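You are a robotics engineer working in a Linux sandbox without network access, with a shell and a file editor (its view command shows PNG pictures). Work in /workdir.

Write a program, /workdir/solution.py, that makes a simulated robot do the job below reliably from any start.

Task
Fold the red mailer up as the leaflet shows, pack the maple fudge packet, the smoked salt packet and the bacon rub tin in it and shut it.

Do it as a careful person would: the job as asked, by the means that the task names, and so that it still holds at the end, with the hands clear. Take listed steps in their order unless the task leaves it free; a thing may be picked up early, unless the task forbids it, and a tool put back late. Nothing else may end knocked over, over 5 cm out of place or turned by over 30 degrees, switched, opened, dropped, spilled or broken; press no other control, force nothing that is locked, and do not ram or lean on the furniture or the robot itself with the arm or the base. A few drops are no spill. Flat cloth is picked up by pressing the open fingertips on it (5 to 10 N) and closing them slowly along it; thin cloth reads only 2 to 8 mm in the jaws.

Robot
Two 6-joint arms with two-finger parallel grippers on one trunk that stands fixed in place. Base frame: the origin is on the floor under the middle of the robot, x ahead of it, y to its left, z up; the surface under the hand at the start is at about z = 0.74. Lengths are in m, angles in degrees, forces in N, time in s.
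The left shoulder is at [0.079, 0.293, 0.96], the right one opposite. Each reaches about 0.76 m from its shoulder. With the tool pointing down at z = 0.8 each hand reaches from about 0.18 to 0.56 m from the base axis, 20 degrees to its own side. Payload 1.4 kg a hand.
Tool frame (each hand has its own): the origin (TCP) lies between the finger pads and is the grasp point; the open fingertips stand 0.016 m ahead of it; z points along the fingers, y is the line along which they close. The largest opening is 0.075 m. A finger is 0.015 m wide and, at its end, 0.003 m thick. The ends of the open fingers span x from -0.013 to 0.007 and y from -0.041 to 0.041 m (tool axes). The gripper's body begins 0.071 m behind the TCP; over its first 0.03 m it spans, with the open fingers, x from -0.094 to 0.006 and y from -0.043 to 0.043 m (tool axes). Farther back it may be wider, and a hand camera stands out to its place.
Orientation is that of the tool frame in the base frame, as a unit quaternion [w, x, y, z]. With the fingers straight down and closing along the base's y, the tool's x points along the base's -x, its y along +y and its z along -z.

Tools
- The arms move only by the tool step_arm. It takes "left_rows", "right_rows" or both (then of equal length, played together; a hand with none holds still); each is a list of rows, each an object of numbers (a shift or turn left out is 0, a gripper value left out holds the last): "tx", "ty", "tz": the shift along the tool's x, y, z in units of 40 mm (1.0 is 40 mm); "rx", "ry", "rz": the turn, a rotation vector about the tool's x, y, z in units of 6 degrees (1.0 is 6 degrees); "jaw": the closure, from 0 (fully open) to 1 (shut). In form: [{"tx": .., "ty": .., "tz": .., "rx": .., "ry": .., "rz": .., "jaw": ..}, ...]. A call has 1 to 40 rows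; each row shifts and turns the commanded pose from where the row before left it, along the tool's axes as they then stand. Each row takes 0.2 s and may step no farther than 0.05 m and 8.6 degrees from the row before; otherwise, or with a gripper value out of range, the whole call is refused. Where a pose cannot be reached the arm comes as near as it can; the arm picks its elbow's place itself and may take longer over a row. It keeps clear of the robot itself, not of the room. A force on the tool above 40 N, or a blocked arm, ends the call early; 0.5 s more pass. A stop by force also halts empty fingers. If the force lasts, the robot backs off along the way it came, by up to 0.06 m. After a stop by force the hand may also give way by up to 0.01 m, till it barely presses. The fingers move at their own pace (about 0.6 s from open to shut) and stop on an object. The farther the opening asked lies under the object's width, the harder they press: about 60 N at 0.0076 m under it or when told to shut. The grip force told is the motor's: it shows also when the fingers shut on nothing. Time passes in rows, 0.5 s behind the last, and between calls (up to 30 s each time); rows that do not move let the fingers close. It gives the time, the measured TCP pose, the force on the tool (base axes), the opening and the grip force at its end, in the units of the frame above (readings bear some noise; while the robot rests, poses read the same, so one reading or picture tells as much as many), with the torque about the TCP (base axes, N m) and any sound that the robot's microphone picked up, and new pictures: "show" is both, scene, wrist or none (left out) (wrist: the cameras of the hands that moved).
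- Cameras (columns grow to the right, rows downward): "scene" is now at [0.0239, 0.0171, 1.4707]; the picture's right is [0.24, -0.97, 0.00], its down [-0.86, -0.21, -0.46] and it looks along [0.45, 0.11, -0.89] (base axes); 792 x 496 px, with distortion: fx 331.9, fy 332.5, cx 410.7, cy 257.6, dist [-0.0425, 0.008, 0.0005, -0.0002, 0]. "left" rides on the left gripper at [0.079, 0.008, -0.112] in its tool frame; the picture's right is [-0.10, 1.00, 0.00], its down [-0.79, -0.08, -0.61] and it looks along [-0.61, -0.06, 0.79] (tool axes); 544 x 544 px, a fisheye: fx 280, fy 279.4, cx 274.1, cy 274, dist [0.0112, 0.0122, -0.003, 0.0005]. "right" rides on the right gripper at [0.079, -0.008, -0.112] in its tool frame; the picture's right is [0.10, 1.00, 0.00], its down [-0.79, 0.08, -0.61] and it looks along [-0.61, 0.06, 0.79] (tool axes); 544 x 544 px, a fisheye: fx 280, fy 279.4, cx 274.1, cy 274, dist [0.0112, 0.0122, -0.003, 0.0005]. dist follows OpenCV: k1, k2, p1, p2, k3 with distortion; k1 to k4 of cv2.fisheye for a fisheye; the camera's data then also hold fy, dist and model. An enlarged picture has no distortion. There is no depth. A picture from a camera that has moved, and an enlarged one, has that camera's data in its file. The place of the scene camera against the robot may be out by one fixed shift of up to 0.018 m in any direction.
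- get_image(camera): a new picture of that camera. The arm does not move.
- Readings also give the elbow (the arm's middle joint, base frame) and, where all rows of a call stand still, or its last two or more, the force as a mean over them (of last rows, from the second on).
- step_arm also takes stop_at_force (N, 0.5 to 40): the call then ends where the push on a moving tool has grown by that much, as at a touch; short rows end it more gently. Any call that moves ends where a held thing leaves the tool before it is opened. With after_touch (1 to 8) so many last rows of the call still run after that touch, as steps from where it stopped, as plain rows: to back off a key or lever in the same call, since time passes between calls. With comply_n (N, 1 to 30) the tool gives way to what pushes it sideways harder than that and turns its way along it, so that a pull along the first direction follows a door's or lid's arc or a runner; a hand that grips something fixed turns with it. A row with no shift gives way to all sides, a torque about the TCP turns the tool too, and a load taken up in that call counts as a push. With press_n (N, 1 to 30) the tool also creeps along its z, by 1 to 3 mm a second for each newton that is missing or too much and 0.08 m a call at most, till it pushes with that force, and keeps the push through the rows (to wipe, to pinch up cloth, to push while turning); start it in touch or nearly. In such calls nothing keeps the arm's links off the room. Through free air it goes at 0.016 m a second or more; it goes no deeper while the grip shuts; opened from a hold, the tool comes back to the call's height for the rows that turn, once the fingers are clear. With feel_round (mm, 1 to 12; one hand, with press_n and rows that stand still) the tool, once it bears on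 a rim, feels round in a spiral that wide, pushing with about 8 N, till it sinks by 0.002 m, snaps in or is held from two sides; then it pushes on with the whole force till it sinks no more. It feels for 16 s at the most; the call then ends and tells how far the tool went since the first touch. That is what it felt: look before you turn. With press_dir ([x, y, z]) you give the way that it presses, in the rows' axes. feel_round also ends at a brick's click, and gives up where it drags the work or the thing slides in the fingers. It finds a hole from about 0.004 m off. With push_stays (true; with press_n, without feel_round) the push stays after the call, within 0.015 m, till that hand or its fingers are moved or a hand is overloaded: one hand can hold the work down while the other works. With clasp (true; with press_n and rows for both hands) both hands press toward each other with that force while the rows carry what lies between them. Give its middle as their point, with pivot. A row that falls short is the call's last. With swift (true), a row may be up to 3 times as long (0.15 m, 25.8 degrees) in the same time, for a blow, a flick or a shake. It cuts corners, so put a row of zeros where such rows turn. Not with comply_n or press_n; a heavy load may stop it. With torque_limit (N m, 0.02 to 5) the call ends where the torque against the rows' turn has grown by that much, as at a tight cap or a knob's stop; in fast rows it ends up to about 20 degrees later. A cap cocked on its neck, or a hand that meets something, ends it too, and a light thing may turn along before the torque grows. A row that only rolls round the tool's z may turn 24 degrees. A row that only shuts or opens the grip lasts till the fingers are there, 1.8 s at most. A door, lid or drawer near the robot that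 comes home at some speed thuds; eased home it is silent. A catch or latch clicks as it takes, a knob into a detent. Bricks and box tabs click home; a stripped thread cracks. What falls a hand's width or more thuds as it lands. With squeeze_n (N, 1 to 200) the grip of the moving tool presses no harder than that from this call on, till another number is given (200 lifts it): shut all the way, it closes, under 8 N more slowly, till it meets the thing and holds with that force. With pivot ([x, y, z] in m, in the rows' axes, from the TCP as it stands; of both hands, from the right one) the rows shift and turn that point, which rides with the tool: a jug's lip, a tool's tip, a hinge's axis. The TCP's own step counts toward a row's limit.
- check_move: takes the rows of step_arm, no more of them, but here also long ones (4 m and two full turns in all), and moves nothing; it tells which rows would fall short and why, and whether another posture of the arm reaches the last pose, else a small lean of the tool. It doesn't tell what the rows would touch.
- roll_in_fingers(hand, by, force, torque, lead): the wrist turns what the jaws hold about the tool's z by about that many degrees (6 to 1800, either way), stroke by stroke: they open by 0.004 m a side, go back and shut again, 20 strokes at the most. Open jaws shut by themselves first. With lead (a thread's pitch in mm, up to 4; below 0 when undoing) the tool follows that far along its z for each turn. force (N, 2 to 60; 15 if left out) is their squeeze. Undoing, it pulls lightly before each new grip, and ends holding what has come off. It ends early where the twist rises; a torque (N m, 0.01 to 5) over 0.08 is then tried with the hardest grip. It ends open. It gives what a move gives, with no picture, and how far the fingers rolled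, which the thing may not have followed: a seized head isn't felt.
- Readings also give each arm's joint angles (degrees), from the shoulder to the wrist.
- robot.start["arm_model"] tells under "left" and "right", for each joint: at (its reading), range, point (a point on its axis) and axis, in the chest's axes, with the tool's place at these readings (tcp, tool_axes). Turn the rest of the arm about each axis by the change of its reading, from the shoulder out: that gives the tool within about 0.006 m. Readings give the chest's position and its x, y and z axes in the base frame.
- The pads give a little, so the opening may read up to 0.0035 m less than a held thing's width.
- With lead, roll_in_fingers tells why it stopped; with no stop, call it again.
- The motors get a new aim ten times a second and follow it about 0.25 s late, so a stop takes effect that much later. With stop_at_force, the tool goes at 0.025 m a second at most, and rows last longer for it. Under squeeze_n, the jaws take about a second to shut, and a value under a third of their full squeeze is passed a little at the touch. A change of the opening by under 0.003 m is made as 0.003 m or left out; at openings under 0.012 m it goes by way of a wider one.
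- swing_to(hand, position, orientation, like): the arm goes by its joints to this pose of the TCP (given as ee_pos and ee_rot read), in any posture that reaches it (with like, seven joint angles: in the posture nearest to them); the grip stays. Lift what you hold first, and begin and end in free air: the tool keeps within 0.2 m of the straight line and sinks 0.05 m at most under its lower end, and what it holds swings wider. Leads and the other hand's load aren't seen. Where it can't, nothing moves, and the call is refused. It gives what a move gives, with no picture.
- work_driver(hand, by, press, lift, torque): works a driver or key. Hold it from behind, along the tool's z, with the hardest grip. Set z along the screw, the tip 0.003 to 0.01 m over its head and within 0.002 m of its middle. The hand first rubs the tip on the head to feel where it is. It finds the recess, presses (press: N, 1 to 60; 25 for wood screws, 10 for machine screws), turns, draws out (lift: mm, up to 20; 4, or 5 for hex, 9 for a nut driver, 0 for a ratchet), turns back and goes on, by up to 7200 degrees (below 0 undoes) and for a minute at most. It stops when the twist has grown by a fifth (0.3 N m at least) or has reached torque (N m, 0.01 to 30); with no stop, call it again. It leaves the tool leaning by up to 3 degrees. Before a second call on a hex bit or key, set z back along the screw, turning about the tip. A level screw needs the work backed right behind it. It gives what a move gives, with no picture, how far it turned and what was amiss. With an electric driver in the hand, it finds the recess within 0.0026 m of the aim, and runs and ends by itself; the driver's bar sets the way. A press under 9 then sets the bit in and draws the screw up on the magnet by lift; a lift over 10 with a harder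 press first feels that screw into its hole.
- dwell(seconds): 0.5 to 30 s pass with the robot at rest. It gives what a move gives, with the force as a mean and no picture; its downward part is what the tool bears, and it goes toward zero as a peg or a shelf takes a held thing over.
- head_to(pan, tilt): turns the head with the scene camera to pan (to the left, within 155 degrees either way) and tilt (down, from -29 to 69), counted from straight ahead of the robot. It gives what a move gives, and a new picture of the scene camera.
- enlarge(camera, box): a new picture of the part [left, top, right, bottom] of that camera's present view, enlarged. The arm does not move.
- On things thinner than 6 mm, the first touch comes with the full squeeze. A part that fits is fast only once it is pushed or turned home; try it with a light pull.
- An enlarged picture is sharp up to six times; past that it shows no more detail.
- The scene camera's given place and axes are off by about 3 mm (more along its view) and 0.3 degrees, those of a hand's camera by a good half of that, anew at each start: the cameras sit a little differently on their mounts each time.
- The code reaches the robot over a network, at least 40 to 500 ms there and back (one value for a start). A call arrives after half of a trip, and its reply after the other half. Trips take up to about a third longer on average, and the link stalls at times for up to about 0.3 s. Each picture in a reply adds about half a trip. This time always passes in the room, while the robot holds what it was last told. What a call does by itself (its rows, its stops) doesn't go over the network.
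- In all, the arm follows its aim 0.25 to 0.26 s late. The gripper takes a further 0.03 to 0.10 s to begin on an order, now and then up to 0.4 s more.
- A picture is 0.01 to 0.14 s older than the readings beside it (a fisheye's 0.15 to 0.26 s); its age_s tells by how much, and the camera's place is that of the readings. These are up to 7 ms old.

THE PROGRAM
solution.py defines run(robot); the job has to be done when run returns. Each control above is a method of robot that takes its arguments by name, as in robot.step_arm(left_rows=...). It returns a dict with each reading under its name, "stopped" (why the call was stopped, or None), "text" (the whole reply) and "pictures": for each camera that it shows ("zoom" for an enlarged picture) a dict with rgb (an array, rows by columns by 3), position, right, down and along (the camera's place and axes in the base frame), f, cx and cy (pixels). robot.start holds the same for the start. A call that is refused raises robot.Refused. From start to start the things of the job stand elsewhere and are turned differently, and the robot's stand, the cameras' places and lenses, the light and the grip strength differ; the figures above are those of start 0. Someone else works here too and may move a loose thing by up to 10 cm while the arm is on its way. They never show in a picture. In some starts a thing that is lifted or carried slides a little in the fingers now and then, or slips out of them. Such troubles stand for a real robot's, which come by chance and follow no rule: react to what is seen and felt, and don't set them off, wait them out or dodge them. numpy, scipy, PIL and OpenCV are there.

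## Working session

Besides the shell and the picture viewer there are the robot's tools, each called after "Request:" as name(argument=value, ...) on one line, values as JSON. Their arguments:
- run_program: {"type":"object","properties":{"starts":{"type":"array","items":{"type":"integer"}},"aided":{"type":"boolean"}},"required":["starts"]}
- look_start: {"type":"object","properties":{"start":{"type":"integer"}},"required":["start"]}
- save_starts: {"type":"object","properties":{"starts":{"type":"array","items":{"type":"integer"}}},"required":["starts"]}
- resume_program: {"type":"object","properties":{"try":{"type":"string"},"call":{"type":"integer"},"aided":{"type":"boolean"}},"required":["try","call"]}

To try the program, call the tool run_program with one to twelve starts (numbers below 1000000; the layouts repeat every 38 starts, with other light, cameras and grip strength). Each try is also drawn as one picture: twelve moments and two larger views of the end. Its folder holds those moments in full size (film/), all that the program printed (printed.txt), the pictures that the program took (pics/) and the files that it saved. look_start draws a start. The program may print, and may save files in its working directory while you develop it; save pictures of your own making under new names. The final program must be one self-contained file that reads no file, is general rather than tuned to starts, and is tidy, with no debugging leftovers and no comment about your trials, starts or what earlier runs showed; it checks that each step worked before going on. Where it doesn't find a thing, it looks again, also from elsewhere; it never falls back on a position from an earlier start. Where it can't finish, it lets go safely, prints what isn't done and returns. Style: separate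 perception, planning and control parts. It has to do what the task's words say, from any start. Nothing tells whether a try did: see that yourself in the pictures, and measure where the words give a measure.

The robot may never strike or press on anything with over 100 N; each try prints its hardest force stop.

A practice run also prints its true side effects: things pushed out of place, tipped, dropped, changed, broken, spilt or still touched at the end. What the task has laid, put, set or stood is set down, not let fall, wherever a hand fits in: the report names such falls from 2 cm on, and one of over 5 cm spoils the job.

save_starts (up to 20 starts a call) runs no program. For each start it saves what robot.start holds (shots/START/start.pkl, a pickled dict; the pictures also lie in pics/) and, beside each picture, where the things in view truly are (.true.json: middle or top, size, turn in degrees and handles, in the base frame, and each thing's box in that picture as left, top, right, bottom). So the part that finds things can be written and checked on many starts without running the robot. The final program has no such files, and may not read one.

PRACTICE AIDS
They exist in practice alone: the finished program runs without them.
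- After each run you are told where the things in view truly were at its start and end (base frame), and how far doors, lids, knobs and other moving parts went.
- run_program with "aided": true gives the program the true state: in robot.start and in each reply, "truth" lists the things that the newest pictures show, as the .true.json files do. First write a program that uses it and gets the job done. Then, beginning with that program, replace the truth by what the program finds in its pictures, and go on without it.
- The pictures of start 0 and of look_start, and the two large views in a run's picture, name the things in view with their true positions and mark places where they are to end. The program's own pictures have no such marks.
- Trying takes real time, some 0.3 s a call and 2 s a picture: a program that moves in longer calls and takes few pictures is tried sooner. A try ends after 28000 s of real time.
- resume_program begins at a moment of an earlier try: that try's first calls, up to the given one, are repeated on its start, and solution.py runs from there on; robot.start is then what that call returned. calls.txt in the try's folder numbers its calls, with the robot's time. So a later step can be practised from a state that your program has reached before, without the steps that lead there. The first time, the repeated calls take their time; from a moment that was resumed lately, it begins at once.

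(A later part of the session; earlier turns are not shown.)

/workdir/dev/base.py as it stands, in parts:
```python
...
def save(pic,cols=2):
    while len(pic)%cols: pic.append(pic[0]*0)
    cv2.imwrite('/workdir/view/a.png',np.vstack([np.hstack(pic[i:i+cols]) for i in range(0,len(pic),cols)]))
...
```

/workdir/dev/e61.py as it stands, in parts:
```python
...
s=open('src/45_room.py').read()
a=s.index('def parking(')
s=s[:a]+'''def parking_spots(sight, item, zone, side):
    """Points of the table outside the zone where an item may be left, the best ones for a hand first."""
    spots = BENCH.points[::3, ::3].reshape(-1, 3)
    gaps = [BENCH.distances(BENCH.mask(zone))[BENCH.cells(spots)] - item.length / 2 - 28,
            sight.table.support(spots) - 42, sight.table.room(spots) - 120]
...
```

```bash
cd /workdir/dev; cat src/35_sight.py; sed -n 1,262p src/20_control.py
```

```text
class Grid:
    """Square cells on a level plane; the rows run along x and the columns along y."""

    def __init__(self, origin, shape, cell, height=0.0):
        self.origin, self.shape, self.cell, self.height = np.asarray(origin, float), shape, cell, height
        rows, columns = np.indices(shape)
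        self.points = np.dstack([origin[0] + cell * rows, origin[1] + cell * columns, np.full(shape, height)])

    def cells(self, points):
        """The rows and columns of the cells nearest to these points."""
        index = np.round((points[..., :2] - self.origin) / self.cell).astype(int)
        return tuple(np.moveaxis(np.clip(index, 0, np.array(self.shape) - 1), -1, 0))

    def mask(self, polygons):
        mask = np.zeros(self.shape, np.uint8)
        for polygon in polygons:
            corners = (polygon[:, :2] - self.origin) / self.cell
            cv2.fillPoly(mask, [np.round(corners[:, ::-1] * 16).astype(np.int32)], 1, shift=4)
        return mask

    def shadow(self, eye, points):
        """Where the eye sees these points on the plane."""
        return eye + (points - eye) * ((eye[2] - self.height) / (eye[2] - points[:, 2:]))

    def view(self, picture, image):
        return picture.sample(image, picture.project(self.points))

    def seen(self, picture, spheres):
        """Which cells the picture shows, clear of the arms."""
        hidden = hidden_by(spheres, picture.pose.p, self.points[::2, ::2].reshape(-1, 3))
        hidden = hidden.reshape(self.shape[0] // 2, -1).repeat(2, 0).repeat(2, 1)
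        return picture.contains(picture.project(self.points)) & ~hidden

    def distances(self, mask):
        """How far each cell lies from the mask."""
        return cv2.distanceTransform((mask == 0).astype(np.uint8), cv2.DIST_L2, 5).clip(0, 1000) * self.cell


BENCH = Grid((-100, -800), (290, 400), 4.0)


def disc(radius):
    return cv2.getStructuringElement(cv2.MORPH_ELLIPSE, (2 * radius + 1, 2 * radius + 1))


def correlation(image, template):
    return cv2.matchTemplate(image.astype(np.float32), template.astype(np.float32), cv2.TM_CCORR)


def convex(points):
    """The corners of the convex hull of these points, going by x and y."""
    return points[cv2.convexHull(points[:, :2].astype(np.float32), returnPoints=False)[:, 0]]


def mailer_mask(grid, eye, places):
    """The cells that the mailer's panels at these places hide from the eye."""
    outlines = [place(PANELS[name].outline) for name, place in places.items()]
    return cv2.morphologyEx(grid.mask([grid.shadow(eye, outline) for outline in outlines]), cv2.MORPH_CLOSE, disc(1))


def item_mask(grid, eye, item, place):
    """The cells that an item hides from the eye."""
    corners = place(np.vstack([item.outline, item.outline + Item.HEIGHT * Z]))
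    return grid.mask([convex(grid.shadow(eye, corners))])


def match_mailer(picture, tracker, around, swings, radius):
    """Where the mailer's outline, turned by one of the swings, best fits the red in a picture."""
    evidence = np.where(BENCH.view(picture, picture.redness) > RED, 1, -1) * BENCH.seen(picture, tracker.spheres())
    best = (-1.0, around)
    for swing in swings:
        place = Pose.flat(*around.p[:2], around.yaw + swing)
        inside = mailer_mask(BENCH, picture.pose.p, tracker.panel_places(place=place))
        fringe = cv2.dilate(inside, disc(5))
        left, top, width, height = cv2.boundingRect(fringe)
        template = (2.0 * inside - fringe)[top:top + height, left:left + width]
        scores = correlation(evidence, template) / fringe.sum()
        rows, columns = np.indices(scores.shape)
        scores[np.hypot(rows - top, columns - left) * BENCH.cell > radius] = -1
        _, score, _, (column, row) = cv2.minMaxLoc(scores)
        if score > best[0]:
            best = (score, place.shifted(BENCH.cell * vec(row - top, column - left, 0)))
    return best[1]


def tints(colours):
    """The red and the blue of colours against their green, as logarithms."""
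    logs = np.log(colours + 10)
    return logs[..., [0, 2]] - logs[..., [1]]


def contrast(image):
    return np.sqrt((np.array(np.gradient(image, axis=(0, 1))) ** 2).sum((0, 3)))


def table_tint(colours):
    """The tint that this light and camera give to the grey of the table."""
    tint = tints(colours[colours.sum(-1) > 120])
    tint = tint[np.linalg.norm(tint, axis=-1) < 0.35]
    return np.median(tint, 0) if len(tint) else np.zeros(2)


def item_evidence(colours, grey, item):
    """From 0 to 1, how far each colour leans from grey toward the item's."""
    tint = tints(colours) - grey
    along = tint @ unit(item.tint)
    match = np.clip((along / (np.linalg.norm(tint, axis=-1) + 1e-6) - 0.8) / 0.1, 0, 1)
    return (match * np.clip((along - 0.05) / (0.3 * norm(item.tint)), 0, 1)).astype(np.float32)


def item_sightings(picture, spheres, item, region):
    """The points of a region that look most like the item, each with the table's tint."""
    colours, seen = BENCH.view(picture, picture.rgb), BENCH.seen(picture, spheres)
    grey, eye = table_tint(colours[seen & region]), picture.pose.p
    evidence = item_evidence(colours, grey, item) * seen
    ring = disc(17).astype(np.float32)
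    ring[3:-3, 3:-3] -= disc(14)
    score = cv2.blur(evidence, (9, 9)) - 2 * cv2.filter2D(evidence, -1, ring / ring.sum())
    score = cv2.blur(score, (3, 3)) * region
    for _ in range(2):
        _, best, _, (column, row) = cv2.minMaxLoc(score)
        if best > 0.1:
            point = BENCH.points[row, column]
            yield point + (eye - point) * vec(1, 1, 0) * Item.HEIGHT / 2 / eye[2], grey
        cv2.circle(score, (column, row), 15, 0, -1)


def fit_item(picture, spheres, item, near, grey=None, radius=24):
    """The item's place within a radius of a point, from its tint and the rim of its top, and how well that fits."""
    half = 52 + radius
    grid = Grid(near[:2] - half, (2 * half, 2 * half), 1.0, near[2] + Item.HEIGHT)
    colours, seen = grid.view(picture, picture.rgb), grid.seen(picture, spheres)
    if seen.mean() < 0.2:
        return Pose(near), 0.0
    evidence = (2 * item_evidence(colours, table_tint(colours[seen]) if grey is None else grey, item) - 0.6) * seen
    edges = np.tanh(contrast(cv2.GaussianBlur(np.log(colours + 20), (0, 0), 1.0)) / 0.15) * seen

    def best_of(yaws):
        fits = []
        for yaw in yaws:
            place, core = Pose(near, turn(Z, yaw)), np.s_[radius:-radius, radius:-radius]
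            body, top = item_mask(grid, picture.pose.p, item, place), grid.mask([place(item.outline)])
            rim = cv2.morphologyEx(top, cv2.MORPH_GRADIENT, disc(1))
            layers = (evidence, (2.0 * body - cv2.dilate(body, disc(4))) / body.sum()), (edges, rim / rim.sum())
            scores = sum(correlation(image, template[core]) for image, template in layers)
            _, score, _, (column, row) = cv2.minMaxLoc(scores)
            fits.append((score, place.shifted(vec(row - radius, column - radius, 0))))
        return max(fits, key=lambda fit: fit[0])

    score, place = best_of([0] if item.round else range(0, 180, 8))
    if not item.round:
        score, place = best_of(place.yaw + np.arange(-6, 6.1, 1.5))
    return place, score


class Table:
    """Where the table top is, and what stands on it besides the things of the job."""

    ROBOT_EDGE = 195.0

    def __init__(self, picture, spheres, covered):
        """`covered` marks the cells that the mailer hides."""
        colours = BENCH.view(picture, picture.rgb)
        seen = BENCH.seen(picture, spheres) & (BENCH.points[..., 0] > self.ROBOT_EDGE)
        logs, covered = np.log(colours + 20), cv2.dilate(covered, disc(3))
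        shore = (cv2.dilate(covered, disc(7)) > covered) & seen
        grey = np.linalg.norm(tints(colours) - table_tint(colours[shore]), axis=2) < 0.16
        even = cv2.morphologyEx((seen & grey & (contrast(logs) < 0.09)).astype(np.uint8), cv2.MORPH_OPEN, disc(2))
        count, patches = cv2.connectedComponents(even, connectivity=4)
        brightness, bare = logs.mean(2), np.zeros(BENCH.shape, np.uint8)
        usual = np.median(brightness[shore & (even > 0)])
        for patch in (patches == label for label in range(1, count)):
            if (patch & shore).sum() > 30 and abs(np.median(brightness[patch & shore]) - usual) < 0.3:
                bare[patch] = 1
        self.top = BENCH.mask([convex(BENCH.points[bare > 0])])
        clear = cv2.morphologyEx(bare | covered, cv2.MORPH_CLOSE, disc(3))
        things = cv2.morphologyEx(self.top & ~clear & seen, cv2.MORPH_OPEN, disc(10))
        self.things = cv2.dilate(things, disc(5)) & self.top & ~clear
        self._from_things, self._from_edge = BENCH.distances(self.things), BENCH.distances(1 - self.top)

    def room(self, points):
        """How far these points lie from the things that stand on the table."""
        return self._from_things[BENCH.cells(points)]

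    def support(self, points):
        """How far these points lie inside the table's edge."""
        return self._from_edge[BENCH.cells(points)]


class Sight:
    """Takes the pictures and keeps the estimates of the mailer, the items and the table."""

    def __init__(self, robot, arms):
        self.robot, self.tracker = robot, Tracker(arms)
        self.overview, self.table, self.items = None, None, {}

    def picture(self, camera):
        picture = Picture(camera, self.robot.get_image(camera=camera)["pictures"][camera])
        self.tracker.place_camera(picture)
        if camera == "scene":
            self.overview = picture
        return picture

    def close_up(self, points, margin=10):
        """An enlarged picture of the scene around these points."""
        self.tracker.place_camera(self.overview)
        pixels, size = self.overview.project(points), self.overview.size
        low, high = pixels.min(0) - margin, pixels.max(0) + margin
        half = size / 2 * np.clip(((high - low) / size).max(), 1 / 6, 1)
        middle = np.clip((low + high) / 2, half, size - half)
        box = [int(v) for v in (*(middle - half), *(middle + half))]
        picture = Picture("scene", self.robot.enlarge(camera="scene", box=box)["pictures"]["zoom"])
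        self.tracker.place_camera(picture)
        return picture

    def mailer_picture(self):
        places = self.tracker.panel_places()
        return self.close_up(np.vstack([place(PANELS[name].outline) for name, place in places.items()]), 16)

    def find_mailer(self, creases=(), anywhere=False):
        """Search for the mailer, around its last place or on the whole table. Some creases may have moved."""
        picture, tracker = self.picture("scene"), self.tracker
        before = tracker.snapshot()
        place, span, radius = (Pose.flat(400, 0, 0), 180, 450) if anywhere else (tracker.place, 48, 140)
        for swings in (np.arange(-span, span + 1, 6), np.arange(-6, 7, 2), np.arange(-2, 3)):
            place = match_mailer(picture, tracker, place, swings, radius)
        tracker.expect_place(place, 10, 3)
        if tracker.fit(picture, tracker.steady(creases)):
            tracker.loosen(6, 2)
            if tracker.measure(self.mailer_picture(), creases):
                return True
        tracker.restore(before)
        tracker.place_camera(picture)
        return False

    def look(self, hand, *creases):
        """Refine the estimate with a hand's camera, and search anew if that fails. Tell if the mailer is seen."""
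        self.tracker.loosen()
        picture = self.picture(hand)
        if self.tracker.measure(picture, creases):
            return True
        return self.find_mailer(creases) and self.tracker.measure(picture, creases)

    def measure(self, *creases):
        """Find the mailer's place anew, and the angles of these creases however far they are off."""
        self.tracker.loosen(4, 2)
        if not (self.tracker.measure(self.mailer_picture(), creases) or self.find_mailer(creases)
                or self.find_mailer(creases, anywhere=True)):
            raise Setback("the mailer is not to be seen")

    def map_table(self):
        tracker, picture = self.tracker, self.overview
        tracker.place_camera(picture)
        self.table = Table(picture, tracker.spheres(), mailer_mask(BENCH, picture.pose.p, tracker.panel_places()))

    def find_item(self, item, picture):
        """Search the table for an item, as far as a picture shows it."""
        spheres, region = self.tracker.spheres(), cv2.dilate(self.table.top, disc(3)) & ~self.table.things
        for near, grey in item_sightings(picture, spheres, item, region > 0):
            closer = self.close_up(near + 70 * np.array([X, -X, Y, -Y]), 0) if picture.camera == "scene" else picture
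            place, score = fit_item(closer, spheres, item, near, grey)
            if score > 0.95:
                self.items[item] = place
                return True
        self.items.pop(item, None)
        return False

    def check_item(self, item, picture, radius=24):
        """Refine an item's place with a picture, if that shows it where it was."""
        place, score = fit_item(picture, self.tracker.spheres(), item, self.items[item].p, None, radius)
        if score > 0.65:
            self.items[item] = place
        return score > 0.65


# ==========================================================================================
# Control
# ==========================================================================================

OPEN = 75.0


class Blocked(Setback):
    """The robot ended a motion early."""


class Way:
    """A point of a hand's path: its pose, its opening, and the force and torque that it is to exert."""

    def __init__(self, pose, force=(0, 0, 0), width=None, torque=(0, 0, 0)):
        self.pose, self.width = pose, width
        self.force, self.torque = np.asarray(force, float), np.asarray(torque, float)

    @property
    def load(self):
        return np.r_[self.force, self.torque]

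    def seen_from(self, frame):
        """The same way, given in the frame in which `frame` places this one's."""
        return Way(frame @ self.pose, frame.R @ self.force, self.width, frame.R @ self.torque)


class Arm:
    """One arm. It turns paths into rows that allow for its soft and sticky joints."""

    STIFFNESS = vec(80, 80, 80, 10, 10, 10) * 1000
    DEAD_BAND = np.radians([0.35, 1.5, 0.95, 0.8, 0.8, 0.8])
    LIMIT_MARGIN, MOST_BEND, MOST_LAG = np.radians(2.0), np.radians(13.5), 138.0
    STAND_CORNER = vec(164, 167)  # x and z, with the margin that the robot keeps from its stand
    FINGER_SPHERES = [(0, 1.5, -6, 8), (-4, 3, -17, 12), (-11, 4, -33, 18), (-6, 8, -55, 17), (-34, 8, -58, 22),
                      (-12, 10, -76, 21), (-42, 10, -78, 21), (-72, 10, -80, 21)]
    GRIPPER_SPHERES = [(x, y, -102, 27) for x in (-16, -44, -72) for y in (-22, 22)] + [
        (-44, 0, -135, 36), (-44, 0, -170, 36), (15, 0, -138, 15), (38, 0, -138, 15), (60, 0, -138, 15),
        (89, 0, -140, 24)]

    def __init__(self, name, start):
        self.name = name
        chest = Pose(world_point(start["chest position"]), np.array(start["chest axes"]).T)
        self.chain = Chain(start["arm_model"][name], chest)
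        self.joint_offsets, self.stand = np.zeros(6), Pose()
        self.bands = np.array([self.DEAD_BAND, self.DEAD_BAND])
        self.read(start)
        self.restart()
        self.width_sent = self.width

    def read(self, reply):
        w, x, y, z = reply[f"{self.name}_ee_rot"]
        tool = Pose(world_point(reply[f"{self.name}_ee_pos"]), Rotation.from_quat([x, y, z, w]).as_matrix())
        self.reading = tool @ Pose(Chain.FINGER_END * Z)
        joints = np.radians(reply[f"{self.name}_joint angles"])[Chain.JOINTS]
        self.q = self.chain.inverse(self.reading, joints)[0]
        self.width = reply[f"{self.name}_width"] * 1000
        self.sensed_force = np.array(reply[f"{self.name}_contact_force"], float)

    def restart(self):
        """Take the pose that is read as the one that is commanded."""
        self.aim, self.aim_q, self.goal_q = self.reading, self.q, self.q
        self.heading, self.load = np.zeros(6), np.zeros(6)

    def forward(self, q):
        """The hand's true pose at these joint readings, and its Jacobian."""
        hand, J = self.chain.forward(q + self.joint_offsets)
        return self.stand @ hand, J

    @property
    def pose(self):
        return self.forward(self.q)[0]

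    @property
    def goal(self):
        return self.forward(self.goal_q)[0]

    def solve(self, pose, q=None):
        """Joint readings for a true pose, and by how much they miss it."""
        return self.chain.inverse(pose, self.chain.guess(pose) if q is None else q, self.forward, self.LIMIT_MARGIN)

    def spheres(self, q=None, width=None, upper_arm=True):
        """Centres and radii of spheres that cover the arm and its gripper."""
        hand, points, axes = self.chain.links((self.q if q is None else q) + self.joint_offsets)
        half = (self.width if width is None else width) / 2
        gripper = [(x, side * (half + y), z, r) for side in (-1, 1) for x, y, z, r in self.FINGER_SPHERES]
        gripper = np.array(gripper + self.GRIPPER_SPHERES)
        motor = points[4] + 30 * axes[4] * np.sign((points[4] - points[5]) @ axes[4])
        centres, radii = [hand(gripper[:, :3]), motor], [gripper[:, 3], [38]]
        for joint, count, radius in ((1, 6 * upper_arm, 50), (2, 7, 44), (3, 2, 40), (4, 2, 38)):
            centres.append(np.linspace(points[joint], points[joint + 1], count))
            radii.append(np.full(count, radius))
        return self.stand(np.vstack(centres)), np.concatenate(radii)

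    def bend(self, q, load):
        """How far a load at the hand bends each joint."""
        return self.chain.forward(q)[1].T @ load / self.STIFFNESS

    def strain(self, q, bend):
        """The share that this bend has of the most that the robot allows."""
        lag = self.chain.forward(q + bend)[0].p - self.chain.forward(q)[0].p
        return max(np.abs(bend).max() / self.MOST_BEND, norm(lag) / self.MOST_LAG)

    def stand_gap(self, q, width):
        """How far the robot reckons the arm to be from its stand, and the direction away from that."""
        centres, radii = self.spheres(q - self.joint_offsets, width, upper_arm=False)
        beyond = self.stand.inverse()(centres)[:, [0, 2]] - self.STAND_CORNER
        beyond = np.maximum(beyond, np.minimum(beyond.max(1), 0)[:, None])
        gaps = np.where(beyond.max(1) > 0, np.hypot(*beyond.T), beyond.max(1)) - radii
        x, z = beyond[gaps.argmin()]
        return gaps.min(), unit(vec(x, 0, z)) if max(x, z) > 0 else X

    def ease(self, ways, least=0.0):
        """How far the ways stay from the arm's limits, in about degrees; no use going on under `least`."""
        ease, q = 30.0, None
        for way in ways:
            q, miss = self.solve(way.pose, q)
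            joints, (low, high) = np.degrees(q), np.degrees(self.chain.limits).T
            ease = min(ease, (joints - low).min() - 2, (high - joints).min() - 2, (joints[2] - 22) / 2, 146 - joints[2],
                       80 - abs(joints[4] - 90), self.stand_gap(q, way.width)[0] / 2 + 3, 30 - 30 * miss)
            if way.load.any():
                bend = self.bend(q, way.load)
                ease = min(ease, 62 - 54 * self.strain(q, bend), self.stand_gap(q + bend, way.width)[0] / 2 + 12)
            if ease < least:
                break
        return ease

    def rows_along(self, ways, step, swing):
        """For each way, the rows of a straight line to it, at most `step` mm and `swing` degrees each."""
        legs, pose, load, width = [], self.goal, self.load, self.width_sent
        for way in ways:
            twist, end_width = pose.twist_to(way.pose), width if way.width is None else way.width
            ramp = 2 if norm(load[:3]) < 1 and norm(way.force) > 9 else 1  # meet the work slowly
            count = int(max(norm(twist[:3]) / step, np.degrees(norm(twist[3:])) / swing,
                            ramp * norm(way.force - load[:3]) / 4.5, abs(end_width - width) / 25) + 0.99) or 1
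            rows = []
            for share in np.arange(1, count + 1) / count:
                q = self.solve(pose.nudged(twist * share), self.goal_q)[0]
                rows += self._rows_to(q, load + (way.load - load) * share ** ramp, max(width, end_width))
                self._set_width(rows[-1], width + (end_width - width) * share, share == 1)
            legs.append(rows)
            pose, load, width = way.pose, way.load, end_width
        return legs

    def rows_by_joints(self, ways, step, swing):
        """Rows for a journey through free air, on which the joints turn evenly."""
        rows, width = [], max(self.width_sent, ways[-1].width or 0)
        for way in ways:
            first, last = self.goal_q, self.solve(way.pose)[0]
            shift = norm(way.pose.p - self.goal.p)
            count = int(max(shift / step, np.degrees(np.abs(last - first).max()) / swing)) + 1
            for share in np.arange(1, count + 1) / count:
                rows += self._rows_to(first + (last - first) * share, way.load, width)
        if ways[-1].width is not None:
            self._set_width(rows[0], ways[-1].width, True)
        return rows

    def _set_width(self, row, width, exact):
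        if abs(width - self.width_sent) > (0.01 if exact else 3.5):
            self.width_sent = width
            row["jaw"] = float(np.clip(1 - width / OPEN, 0, 1))

    def _rows_to(self, q, load, width):
        """Aim beyond q by the joints' dead bands and by what the load bends them, but clear of the stand."""
        self.heading = np.clip(self.heading + (q - self.goal_q) / np.radians(0.15), -1, 1)
        self.goal_q, self.load = q, load
        bend = self.bend(q, load)
        aim_q = q + bend / max(self.strain(q, bend), 1) + self.heading * np.where(self.heading > 0, *self.bands)
        gap, away = self.stand_gap(aim_q, width)
        if gap < 0:
            aim_q = self.chain.inverse(self.chain.forward(aim_q)[0].shifted(-gap * away), aim_q)[0]
        self.aim_q = np.clip(aim_q, *self.chain.limits.T)
        aim = self.chain.forward(self.aim_q)[0]
        to_tool = Pose(-Chain.FINGER_END * Z)
        change = (self.aim @ to_tool).inverse() @ aim @ to_tool
        self.aim = aim
        spin = rot_log(change.R)
        count = int(max(norm(change.p) / 49, np.degrees(norm(spin)) / 8.5)) + 1
        rows = []
        for i in range(count):
            shift = rot_exp(spin * i / count).T @ change.p
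            values = np.r_[shift / 40, np.degrees(spin) / 6] / count
            rows.append(dict(zip(("tx", "ty", "tz", "rx", "ry", "rz"), values.tolist())))
        return rows

    def learn_dead_bands(self):
        """At rest in free air, each joint trails its aim by its dead band."""
        trail = (self.aim_q - self.q) * self.heading
        for i in np.flatnonzero(np.abs(self.heading) == 1):
            band = self.bands[int(self.heading[i] < 0)]
            band[i] += 0.6 * (np.clip(trail[i], 0.2 * self.DEAD_BAND[i], 2 * self.DEAD_BAND[i]) - band[i])


class Body:
    """The robot: moves the two arms together and keeps their readings."""

    def __init__(self, robot):
        self.robot = robot
        self.arms = {name: Arm(name, robot.start) for name in HANDS}
        self.clicks = 0

    def move(self, hand, ways, step=12.0, swing=5.0, rest=1, **options):
        """Lead a hand in straight lines along its ways, then rest for some rows.

        Card that gives way between the fingers makes the robot stop as for a lost hold. The hand then goes on.
        """
        for _ in range(5):
            legs = self.arms[hand].rows_along(ways, step, swing)
            played = self._play(hand, sum(legs, []) + [{}] * rest, **options)
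            if played is None:
                return
            ways = ways[min(np.searchsorted(np.cumsum([len(leg) for leg in legs]), played), len(ways) - 1):]
        raise Blocked("the card does not follow the fingers")

    def travel(self, hand, ways):
        """Take a hand through free air along its ways."""
        if self._play(hand, self.arms[hand].rows_by_joints(ways, 35.0, 7.0) + [{}] * 2) is not None:
            raise Blocked("something went out of the fingers")
        self.arms[hand].learn_dead_bands()

    def wait(self, seconds):
        self._note(self.robot.dwell(seconds=seconds))

    def _play(self, hand, rows, **options):
        """Play rows. If the robot stops them for a lost hold, tell how many it has played."""
        for first in range(0, len(rows), 40):
            reply = self.robot.step_arm(**{f"{hand}_rows": rows[first:first + 40]}, **options)
            self._note(reply)
            if reply["stopped"]:
                self._restart(hand)
                lost = re.search(r"row (\d+).*left the tool", reply["stopped"])
                if lost:
                    return first + int(lost[1])
                raise Blocked(reply["stopped"])
            if f"{hand} hand out of reach" in reply["text"]:
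                self._command_anew(hand, reply)
                raise Blocked(f"the {hand} hand fell short")
        return None

    def _command_anew(self, hand, reply):
        """Where a hand fell short, the robot has changed its command: set that to the pose that is read."""
        self.arms[hand].restart()
        with contextlib.suppress(self.robot.Refused):
            self._note(self.robot.swing_to(hand=hand, position=reply[f"{hand}_ee_pos"],
                                           orientation=reply[f"{hand}_ee_rot"], like=reply[f"{hand}_joint angles"]))

    def _restart(self, hand):
        """A stop leaves both arms slack where they are. If the other was holding, it takes up its load again."""
        arm, other = sorted(self.arms.values(), key=lambda arm: arm.name != hand)
        holds = [Way(pose, other.load[:3], None, other.load[3:]) for pose in (other.pose, other.goal)]
        arm.restart()
        other.restart()
        arm.width_sent = arm.width
        if holds[0].load.any():
            self.move(other.name, holds)

    def _note(self, reply):
        self.clicks += sum(line.count("click") for line in reply["text"].splitlines() if line.startswith("heard"))
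        for arm in self.arms.values():
            arm.read(reply)
```

```bash
cd /workdir; cat runs/077_start771/calls.txt | cut -c1-110 | tail -n +95 | head -150; ls runs/077_start771 runs/077_start771/pics | head -20
```

```text
95 200.2 s enlarge
96 201.3 s enlarge
97 202.6 s get_image
98 202.8 s enlarge
99 203.2 s enlarge
100 203.5 s enlarge
101 208.8 s step_arm
102 208.9 s get_image
103 211.6 s step_arm
104 213.4 s step_arm
105 217.9 s step_arm
106 219.7 s step_arm
107 221.7 s step_arm
108 226.0 s step_arm
109 226.1 s enlarge
110 226.9 s get_image
111 227.2 s enlarge
112 227.6 s enlarge
113 228.0 s enlarge
114 231.6 s step_arm
115 231.7 s get_image
116 234.4 s step_arm
117 236.2 s step_arm
118 237.8 s step_arm
119 237.9 s enlarge
120 242.4 s step_arm
121 251.0 s dwell
122 254.3 s step_arm
123 254.4 s enlarge
124 258.4 s step_arm
125 258.5 s get_image
126 263.1 s step_arm
127 265.7 s step_arm
128 272.4 s dwell
129 274.0 s step_arm
130 277.3 s step_arm
131 279.3 s step_arm
132 281.1 s step_arm
133 284.6 s step_arm
134 288.1 s step_arm
135 288.2 s enlarge
136 292.1 s step_arm
137 292.2 s get_image
138 296.5 s step_arm
139 296.7 s enlarge
140 302.6 s step_arm
141 302.7 s get_image
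142 310.8 s step_arm
143 317.4 s dwell
144 319.6 s step_arm
145 322.0 s step_arm
146 325.4 s step_arm
147 330.0 s step_arm
148 333.3 s step_arm
149 333.4 s enlarge
150 337.4 s step_arm
151 337.5 s get_image
152 342.1 s step_arm
153 347.4 s step_arm
154 356.1 s step_arm
155 361.0 s step_arm
156 369.6 s dwell
157 373.7 s step_arm
158 375.3 s step_arm
159 377.9 s step_arm
160 382.7 s step_arm
161 385.8 s step_arm
162 385.9 s enlarge
163 387.0 s enlarge
164 387.8 s enlarge
165 388.2 s get_image
166 388.5 s enlarge
167 388.9 s enlarge
168 389.3 s enlarge
169 394.8 s step_arm
170 394.9 s get_image
171 397.6 s step_arm
172 399.4 s step_arm
173 402.0 s step_arm
174 402.1 s enlarge
175 404.4 s step_arm
176 407.7 s step_arm
177 407.8 s get_image
178 413.6 s step_arm
179 417.2 s dwell
180 418.6 s step_arm
181 420.6 s step_arm
182 420.8 s enlarge
183 422.8 s step_arm
184 428.6 s step_arm
185 428.7 s get_image
186 434.4 s step_arm
187 438.0 s dwell
188 439.9 s step_arm
189 441.9 s step_arm
190 442.0 s enlarge
191 444.0 s step_arm
192 445.6 s step_arm
193 445.7 s get_image
194 451.8 s step_arm
195 455.4 s dwell
196 457.2 s step_arm
197 459.3 s step_arm
198 459.4 s enlarge
199 460.2 s enlarge
200 461.9 s step_arm
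201 463.9 s step_arm
202 464.0 s get_image
203 470.7 s step_arm
204 474.3 s dwell
205 476.1 s step_arm
206 478.1 s step_arm
207 478.3 s enlarge
208 481.9 s step_arm
209 482.1 s enlarge
210 484.9 s step_arm
211 486.7 s step_arm
212 489.9 s step_arm
213 490.0 s enlarge
214 490.6 s get_image
215 490.9 s enlarge
216 491.3 s enlarge
217 491.6 s enlarge
218 495.0 s step_arm
219 495.1 s get_image
220 497.8 s step_arm
221 499.6 s step_arm
222 501.6 s step_arm
223 506.2 s step_arm
224 508.2 s step_arm
225 510.1 s step_arm
226 512.9 s step_arm
227 515.2 s step_arm
228 518.2 s step_arm
229 518.3 s enlarge
230 519.2 s enlarge
231 519.6 s get_image
232 519.9 s enlarge
233 520.3 s enlarge
234 520.7 s enlarge
235 524.1 s step_arm
236 524.2 s get_image
237 526.9 s step_arm
238 528.7 s step_arm
239 530.7 s step_arm
240 537.5 s step_arm
241 537.6 s get_image
242 543.4 s step_arm
243 547.0 s dwell
244 548.5 s step_arm
runs/077_start771:
calls.txt
film
film.png
pics
printed.txt
solution.py

runs/077_start771/pics:
000_left.json
000_left.png
000_right.json
000_right.png
000_scene.json
000_scene.png
004_scene.json
004_scene.png
005_scene.json
005_scene.png
006_zoom.json
```

```bash
cd /workdir; tail -n +245 runs/077_start771/calls.txt | cut -c1-110 | tr '\n' ';'; echo; ls runs/077_start771/pics/*.png | tail -42 | xargs -n1 basename | tr '\n' ' '; cat dev/src/30_vision.py
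```

```text
245 550.5 s step_arm;246 550.6 s enlarge;247 553.0 s step_arm;248 556.3 s step_arm;249 556.4 s get_image;250 561.9 s step_arm;251 565.5 s dwell;252 567.2 s step_arm;253 569.2 s step_arm;254 569.3 s enlarge;255 571.8 s step_arm;256 575.8 s step_arm;257 575.9 s get_image;258 581.4 s step_arm;259 585.0 s dwell;260 586.4 s step_arm;261 588.5 s step_arm;262 588.6 s enlarge;263 590.9 s step_arm;264 593.5 s step_arm;265 593.6 s get_image;266 599.1 s step_arm;267 602.7 s dwell;268 604.1 s step_arm;269 606.2 s step_arm;270 606.3 s enlarge;271 609.1 s step_arm;272 613.5 s step_arm;273 615.8 s step_arm;274 618.8 s step_arm;
182_zoom.png 184_left.png 197_zoom.png 198_zoom.png 199_zoom.png 200_scene.png 201_zoom.png 202_zoom.png 203_zoom.png 205_right.png 209_zoom.png 212_left.png 218_zoom.png 221_left.png 227_zoom.png 230_left.png 235_zoom.png 236_zoom.png 240_left.png 245_zoom.png 247_zoom.png 252_zoom.png 253_scene.png 254_zoom.png 255_zoom.png 256_zoom.png 258_left.png 269_zoom.png 270_zoom.png 271_scene.png 272_zoom.png 273_zoom.png 274_zoom.png 276_left.png 281_right.png 287_zoom.png 290_right.png 295_zoom.png 298_right.png 304_zoom.png 307_right.png 312_zoom.png # ==========================================================================================
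# Perception: pictures, and the fit of the mailer's model to them
# ==========================================================================================

RED = 0.23


class Picture:
    """One picture with its lens, and the camera's place as the robot gives it."""

    def __init__(self, camera, data):
        self.camera, self.data = camera, data
        self.given = Pose(world_point(data["position"]), np.stack([data["right"], data["down"], data["along"]], 1))
        self.pose = self.given
        self.focal = vec(data["f"], data.get("fy", data["f"]))
        self.centre = vec(data["cx"], data["cy"])
        self.rgb = cv2.GaussianBlur(data["rgb"].astype(np.float32), (0, 0), 0.8)
        self.size = vec(*self.rgb.shape[1::-1])
        red, green, blue = np.moveaxis(self.rgb, 2, 0)
        total = red + green + blue + 15
        cut_off = np.clip((red - 215) / 30, 0, 1.2) * np.maximum(red - green - np.abs(green - blue), 0)
        self.redness = (red - green + cut_off) / total  # overexposure cuts the red off first
        self.shade = np.log(total)

    def project(self, points):
        local = (points - self.pose.p) @ self.pose.R
        radius, depth = np.hypot(local[..., 0], local[..., 1]) + 1e-9, local[..., 2]
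        k = self.data.get("dist", np.zeros(4))
        if self.data.get("model") == "fisheye":
            angle = np.arctan2(radius, depth)
            scale = angle * np.polyval([k[3], k[2], k[1], k[0], 1], angle ** 2) / radius
        else:
            depth = np.maximum(depth, 1.0)
            scale = np.polyval([k[1], k[0], 1], np.minimum(radius / depth, 2) ** 2) / depth
        return local[..., :2] * scale[..., None] * self.focal + self.centre

    def contains(self, pixels, margin=3):
        inside = ((pixels > margin) & (pixels < self.size - 1 - margin)).all(-1)
        if self.data.get("model") == "fisheye":
            inside &= np.linalg.norm(pixels - self.centre, axis=-1) < 1.07 * self.focal[0]
        return inside

    @staticmethod
    def sample(image, pixels):
        pixels = pixels.astype(np.float32)
        return cv2.remap(image, pixels[..., 0], pixels[..., 1], cv2.INTER_LINEAR, borderMode=cv2.BORDER_REPLICATE)


def inside_outline(points, outline):
    """Which of the points lie inside the polygon, going by x and y."""
    a, b = outline, np.roll(outline, -1, 0)
    x, y = points[:, None, 0], points[:, None, 1]
    crossing = a[:, 0] + (y - a[:, 1]) * (b[:, 0] - a[:, 0]) / (b[:, 1] - a[:, 1] + 1e-9)
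    return (((a[:, 1] > y) != (b[:, 1] > y)) & (x < crossing)).sum(1) % 2 == 1


def first_hits(eye, targets, places):
    """How far the eye sees toward each target till it meets a panel, and that panel's normal."""
    rays = (targets - eye) / np.linalg.norm(targets - eye, axis=1)[:, None]
    distance, normal = np.full(len(rays), np.inf), np.zeros_like(rays)
    for name, place in places.items():
        outline = PANELS[name].outline
        origin, local = place.inverse()(eye), rays @ place.R
        reach = (CARD / 2 - origin[2]) / (local[:, 2] + 1e-12)
        points = origin + local * reach[:, None]
        near = (points[:, :2] > outline[:, :2].min(0)) & (points[:, :2] < outline[:, :2].max(0))
        hit = np.flatnonzero(near.all(1) & (reach > 0) & (reach < distance))
        hit = hit[inside_outline(points[hit], outline)]
        distance[hit], normal[hit] = reach[hit], place.R[:, 2]
    return distance, normal


def hidden_by(spheres, eye, points):
    """Which of the points the eye cannot see for the spheres or for the robot's stand."""
    centres, radii = spheres
    distance = np.linalg.norm(points - eye, axis=1)
    along = (points - eye) / distance[:, None] @ (centres - eye).T
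    off = np.sum((centres - eye) ** 2, 1) - along ** 2
    around_eye = np.linalg.norm(centres - eye, axis=1) < radii + 20
    (edge, top), (x, _, z) = Arm.STAND_CORNER, (points - eye).T
    under_stand = (eye[2] > top) & ((edge + 8 - eye[0]) * z < (top - eye[2]) * x)
    return ((off < radii ** 2) & (along > 0) & (along < distance[:, None]) & ~around_eye).any(1) | under_stand


def outline_samples(outline, spacing=4.0):
    """Points along a panel's sides, the outward normals there, and which of them show the flutes' ends."""
    points, normals = [], []
    for a, b in zip(outline, np.roll(outline, -1, 0)):
        count = int(norm(b - a) / spacing) - 1
        if count > 0:
            points += list(np.linspace(a, b, count + 2)[1:-1])
            normals += [unit(cross(b - a, Z))] * count
    points, normals = np.array(points), np.array(normals)
    joined = np.any([inside_outline(points + 0.7 * normals, panel.outline) for panel in PANELS.values()], 0)
    return points, normals, ~joined & (np.abs(normals[:, 1]) > 0.7)


EDGE_SAMPLES = {name: outline_samples(panel.outline) for name, panel in PANELS.items()}


class Edges:
    """The points on the panels' edges that a picture should show.

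    Each is either on the border of the red, or on a stripe of cut flutes that lies before red,
    or on a mere step in the shade between two red faces.
    """

    def __init__(self, picture, places, spheres, names=PANELS):
        eye = picture.pose.p
        points = np.vstack([places[name](EDGE_SAMPLES[name][0]) for name in names])
        outward = np.vstack([EDGE_SAMPLES[name][1] @ places[name].R.T for name in names])
        fluted = np.concatenate([EDGE_SAMPLES[name][2] for name in names])
        counts = [len(EDGE_SAMPLES[name][0]) for name in names]
        normal = np.repeat([places[name].R[:, 2] for name in names], counts, 0)
        panel = np.repeat(list(names), counts)

        distance = np.linalg.norm(points - eye, axis=1)
        rays = (points - eye) / distance[:, None]
        away = cross(rays, cross(outward, normal))
        facing = np.linalg.norm(away, axis=1)
        away *= (np.sign(np.sum(away * outward, 1)) / (facing + 1e-9))[:, None]
        rim = normal * np.sign(np.sum(normal * away, 1))[:, None] * CARD / 2
        edge_on, backed = np.abs(np.sum(normal * rays, 1)) < 0.07, np.ones(len(points), bool)
        backed[edge_on] = np.isfinite(first_hits(eye, (points - rim - 2.5 * away)[edge_on], places)[0])
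        away[~backed], rim[~backed] = -away[~backed], -rim[~backed]
        backed[edge_on] = np.isfinite(first_hits(eye, (points - rim - 2.5 * away)[edge_on], places)[0])
        behind, behind_normal = first_hits(eye, points + rim + 2.5 * away, places)
        on_red = np.isfinite(behind)
        fluted &= np.sum(outward * rays, 1) < -0.35
        same_face = (np.abs(np.sum(behind_normal * normal, 1)) > 0.8) & (behind < distance + 14)
        seen = (first_hits(eye, points, places)[0] > distance - 5) | edge_on
        seen &= (behind > distance - 12) & ~same_face & (facing > 0.3) & backed
        points = points + rim * (~on_red * np.where(fluted, -1, 1))[:, None]
        seen &= picture.contains(picture.project(points), 6) & ~hidden_by(spheres, eye, points)

        self.points, self.panel = points[seen], panel[seen]
        self.border, self.stripe = ~on_red[seen], (on_red & fluted)[seen]
        self.distinct = self.border | self.stripe
        self.pixels = picture.project(self.points)
        slopes = np.stack([picture.project(self.points + 0.05 * axis) - self.pixels for axis in (X, Y, Z)], 2) / 0.05
        along = np.einsum("nij,nj->ni", slopes, cross(outward, normal)[seen])
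        across = along[:, ::-1] * [1, -1] / (np.linalg.norm(along, axis=1)[:, None] + 1e-12)
        self.across = across * np.sign(np.einsum("ni,nij,nj->n", across, slopes, away[seen]))[:, None]
        self.gradient = np.einsum("ni,nij->nj", self.across, slopes)
        self.scale = np.linalg.norm(self.gradient, axis=1)
        crowded = np.zeros(len(self.points), bool)
        for name in set(panel[edge_on]):
            crowded |= np.abs(places[name].inverse()(self.points)[:, 2] - CARD / 2) < 4
        self.noise = np.hypot(0.5, np.select([crowded, self.border, self.stripe], [1.8, 0.4, 0.6], 1.2) * self.scale)

    def responses(self, picture, offsets):
        """How well an edge of the expected kind shows at these offsets across each point's edge."""
        pixels = self.pixels[:, None] + offsets[:, None] * self.across[:, None]

        def on_both_sides(image, gap):
            step = (gap * self.across)[:, None]
            return picture.sample(image, pixels - step), picture.sample(image, pixels + step)

        gap = np.where(self.stripe, 2 + CARD / 2 * self.scale, 3)[:, None]
        inner, outer = on_both_sides(picture.redness, gap)
        border = np.subtract(*on_both_sides(picture.redness, 1)) * (outer <= RED) / 0.15
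        stripe = (np.minimum(inner, outer) - picture.sample(picture.redness, pixels)) * (outer > RED) / 0.18
        step = np.abs(np.subtract(*on_both_sides(picture.shade, 1))) * (outer > RED) / 0.15
        response = np.select([self.border[:, None], self.stripe[:, None]], [border, stripe], step)
        return response * (inner > RED) * picture.contains(pixels)

    def find(self, picture, reach):
        """For each point the offset of the best edge within its reach, and whether there is one."""
        offsets = np.arange(-int(reach.max()) - 1, int(reach.max()) + 1.1, 0.5)
        response = self.responses(picture, offsets)
        peak = np.zeros_like(response, bool)
        peak[:, 1:-1] = (response[:, 1:-1] >= response[:, :-2]) & (response[:, 1:-1] > response[:, 2:])
        nearness = np.exp(-0.5 * (offsets / reach[:, None]) ** 2) * (np.abs(offsets) <= reach[:, None])
        score = np.sqrt(np.clip(response, 0, 2)) * nearness * (peak & (response > 0.35))
        rows, best = np.arange(len(score)), np.clip(score.argmax(1), 1, len(offsets) - 2)
        before, at, after = (response[rows, best + i] for i in (-1, 0, 1))
        fraction = np.clip(0.5 * (before - after) / np.minimum(before - 2 * at + after, -1e-6), -1, 1)
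        return offsets[best] + 0.5 * fraction, score.max(1) > 0

    def evidence(self, picture, leeway=3.5):
        """What each point tells: an edge found within some millimetres counts for the model, none against it."""
        if not len(self.points):
            return np.zeros(0)
        reach = 1 + leeway * self.scale
        offsets, found = self.find(picture, reach)
        return (found * (1.7 - 0.7 * (offsets / reach) ** 2) - 0.7) * np.where(self.distinct, 1, 0.3)


class Tracker:
    """One estimate of the mailer's place and creases and of the errors of cameras and arms.

    The state holds, in millimetres and radians: the mailer's x, y and yaw; its crease angles;
    the scene camera's error; for each arm the offsets of its joints, of its stand and of its
    camera; and the play in the joints of the arm that took the newest picture. While the back
    wall is only slightly bent, the mailer may be tipped: it then rests on its lid.
    """

    PLACE, SCENE, PLAY = slice(0, 3), slice(19, 25), slice(61, 67)
    CREASE = {name: 3 + i for i, name in enumerate(CREASES)}
    JOINTS = {"left": slice(25, 31), "right": slice(43, 49)}
    STAND = {"left": slice(31, 37), "right": slice(49, 55)}
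    MOUNT = {"left": slice(37, 43), "right": slice(55, 61)}
    PLAY_SPREAD = np.radians(0.12)
    STAND_PIVOT = vec(400, 0, 0)
    ENOUGH = 0.55

    def __init__(self, arms):
        self.arms = arms
        arm = np.r_[[np.radians(1.8)] * 6, [1.5] * 3, [0.004] * 3, [1.2] * 3, [0.003] * 3]
        spread = np.r_[100, 100, 1, [0.01] * len(CREASES), [9] * 3, [0.006] * 3, arm, arm, [self.PLAY_SPREAD] * 6]
        self.state, self.cover, self.tipped = np.zeros(len(spread)), np.diag(spread ** 2), False

    @property
    def place(self):
        x, y, yaw = self.state[self.PLACE]
        return Pose.flat(x, y, np.degrees(yaw))

    @property
    def angles(self):
        return {name: float(np.degrees(self.state[i])) for name, i in self.CREASE.items()}

    def spread(self, crease):
        return float(np.degrees(np.sqrt(self.cover[self.CREASE[crease], self.CREASE[crease]])))

    def panel_places(self, angles=None, place=None):
        motions, place = fold(angles or self.angles), place or self.place
        if self.tipped:
            place = place @ motions["back wall"].inverse()
        return {name: place @ motion for name, motion in motions.items()}

    def steady(self, creases):
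        """The panels that stay in their places when these creases bend."""
        if self.tipped and "back wall" in creases:
            return [name for name in PANELS if hangs_on(name, ["back wall"])]
        return [name for name in PANELS if not hangs_on(name, creases)]

    def snapshot(self):
        return self.state.copy(), self.cover.copy(), self.tipped

    def restore(self, snapshot):
        self.state, self.cover, self.tipped = snapshot[0].copy(), snapshot[1].copy(), snapshot[2]

    def spheres(self):
        centres, radii = zip(*(arm.spheres() for arm in self.arms.values()))
        return np.vstack(centres), np.concatenate(radii)

    def _forget(self, index, value, spread):
        self.cover[index, :] = self.cover[:, index] = 0
        self.state[index], self.cover[index, index] = value, spread ** 2

    def expect_place(self, place, shift, swing):
        for i, (value, spread) in enumerate(zip((*place.p[:2], np.radians(place.yaw)),
                                                (shift, shift, np.radians(swing)))):
            self._forget(i, value, spread)

    def expect_angle(self, crease, angle, spread):
        self._forget(self.CREASE[crease], np.radians(angle), np.radians(spread))

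    def loosen(self, shift=2.0, swing=1.0, bend=1.0):
        """Allow for small motions since the last picture."""
        self.cover[:19, :19] += np.diag(np.r_[shift, shift, np.radians(swing), [np.radians(bend)] * 16] ** 2)

    def place_camera(self, picture):
        """Set the picture's camera, and the arms, to where the estimate has them."""
        for hand, arm in self.arms.items():
            arm.joint_offsets = self.state[self.JOINTS[hand]].copy()
            arm.stand = Pose(self.STAND_PIVOT).nudged(self.state[self.STAND[hand]]) @ Pose(-self.STAND_PIVOT)
        if picture.camera == "scene":
            picture.pose = picture.given.nudged(self.state[self.SCENE])
        else:
            arm = self.arms[picture.camera]
            mount = arm.reading.inverse() @ picture.given @ Pose().nudged(self.state[self.MOUNT[arm.name]])
            picture.pose = arm.forward(arm.q + self.state[self.PLAY])[0] @ mount

    def _jacobian(self, picture, edges, places):
        """How each edge point's offset in the picture changes with the state."""
        g, points = edges.gradient, edges.points
        H = np.zeros((len(points), len(self.state)))

        def about(pivot):
            return cross(points - pivot, g)

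        H[:, :2], H[:, 2] = g[:, :2], about(self.place.p)[:, 2]
        carried = {name: edges.panel == name for name in PANELS}
        for name in CREASES[::-1]:
            panel, place = PANELS[name], places[name]
            moved = carried[name] - float(self.tipped and name == "back wall")
            H[:, self.CREASE[name]] = about(place(panel.hinge)) @ (place.R @ panel.axis) * moved
            carried[panel.parent] = carried[panel.parent] | carried[name]
        if picture.camera == "scene":
            H[:, self.SCENE] = -np.c_[g, about(picture.pose.p)]
            return H
        hand, arm = picture.camera, self.arms[picture.camera]
        _, pivots, axes = arm.chain.links(arm.q + arm.joint_offsets)
        H[:, self.JOINTS[hand]] = H[:, self.PLAY] = -np.stack([about(p) @ a for p, a in zip(pivots, axes)], 1)
        H[:, self.STAND[hand]] = -np.c_[g, about(self.STAND_PIVOT)]
        H[:, self.MOUNT[hand]] = -np.c_[g @ picture.pose.R, about(picture.pose.p) @ picture.pose.R]
        return H

    def scan(self, picture, crease):
        """Try a crease's angles. One far from the last is taken only if the panels are seen there."""
        angles, spheres, steady = self.angles, self.spheres(), self.steady([crease])
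        least = 0 if crease == "back wall" else -44 if "ear" in crease else -20
        most = min(angles[crease] + (36 if crease == "front wall" else 44), 132)
        self.place_camera(picture)

        def score(angle):
            edges = Edges(picture, self.panel_places({**angles, crease: angle}), spheres)
            evidence, change = edges.evidence(picture), (angle - angles[crease]) / 8
            seen = abs(change) < 1 or evidence[~np.isin(edges.panel, steady)].sum() > 4
            return evidence.sum() - 2.5 * np.log1p(change ** 2) - 1000 * (not seen)

        self.expect_angle(crease, max(steps(least, most, 4), key=score), 4)

    def fit(self, picture, names=PANELS):
        """Fit the estimate to some panels in a picture, unless that shows too few of their edges."""
        for index in range(self.PLAY.start, self.PLAY.stop):
            self._forget(index, 0.0, self.PLAY_SPREAD)
        prior, information = self.state.copy(), np.linalg.inv(self.cover)
        spheres, share = self.spheres(), 0.0
        for trust in (2.5, 1.6, 1.0, 0.5, 0.25, 0.1, 0.0):
            self.place_camera(picture)
            places = self.panel_places()
            edges = Edges(picture, places, spheres, names)
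            if edges.distinct.sum() < 30:
                share = 0.0
                break
            H, noise = self._jacobian(picture, edges, places), edges.noise
            reach = np.clip(trust * np.sqrt(np.sum(H @ self.cover * H, 1)) + 2.5 * noise, 2, 50)
            offsets, found = edges.find(picture, reach)
            step = np.zeros(len(prior))
            for width in (1.0, 0.7, 0.5, 0.35, 0.3):
                misfit = (offsets - H @ step) / np.maximum(width * reach, noise)
                weight = found / (1 + misfit ** 2) ** 2 / (3 * noise) ** 2
                posterior = information + (H.T * weight) @ H
                step = np.linalg.solve(posterior, H.T @ (weight * offsets) + information @ (prior - self.state))
            self.state = self.state + step
            share = float(np.mean((found & (np.abs(offsets - H @ step) < 2 * noise))[edges.distinct]))
        if share > self.ENOUGH:
            self.cover = np.linalg.inv(posterior)
        else:
            self.state = prior
        self.state[self.PLAY] = 0
        self.place_camera(picture)
        self.share = share  #dev
        return share > self.ENOUGH

    def measure(self, picture, creases):
        """Fit the mailer's place, and the angles of these creases however far they are off."""
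        before, fits = self.snapshot(), []
        may_rock = "back wall" in creases and 3 < self.angles["back wall"] < 60
        for tipped in (False, True) if may_rock else (self.tipped,):
            self.restore(before)
            self.tipped = tipped
            if self.fit(picture, self.steady(creases)):
                for crease in creases:
                    self.scan(picture, crease)
                if creases:
                    self.fit(picture)
                edges = Edges(picture, self.panel_places(), self.spheres())
                fits.append((edges.evidence(picture).sum(), self.snapshot()))
        self.restore(max(fits, key=lambda fit: fit[0])[1] if fits else before)
        self.place_camera(picture)
        self.fits = [round(fit[0]) for fit in fits]  #dev
        return bool(fits)
```

```bash
cd /workdir; python3 -c "
from PIL import Image, ImageDraw
import glob
names=['209_zoom','218_zoom','227_zoom','236_zoom','240_left','245_zoom','247_zoom','252_zoom','269_zoom','281_right','287_zoom','290_right']
W=Image.new('RGB',(4*480,3*330))
for i,n in enumerate(names):
    im=Image.open('runs/077_start771/pics/%s.png'%n).convert('RGB'); im.thumbnail((480,330)); ImageDraw.Draw(im).text((3,3),n,fill='yellow'); W.paste(im,(i%4*480,i//4*330))
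W.save('/tmp/a.png')
"
```

```text
(no output)
```

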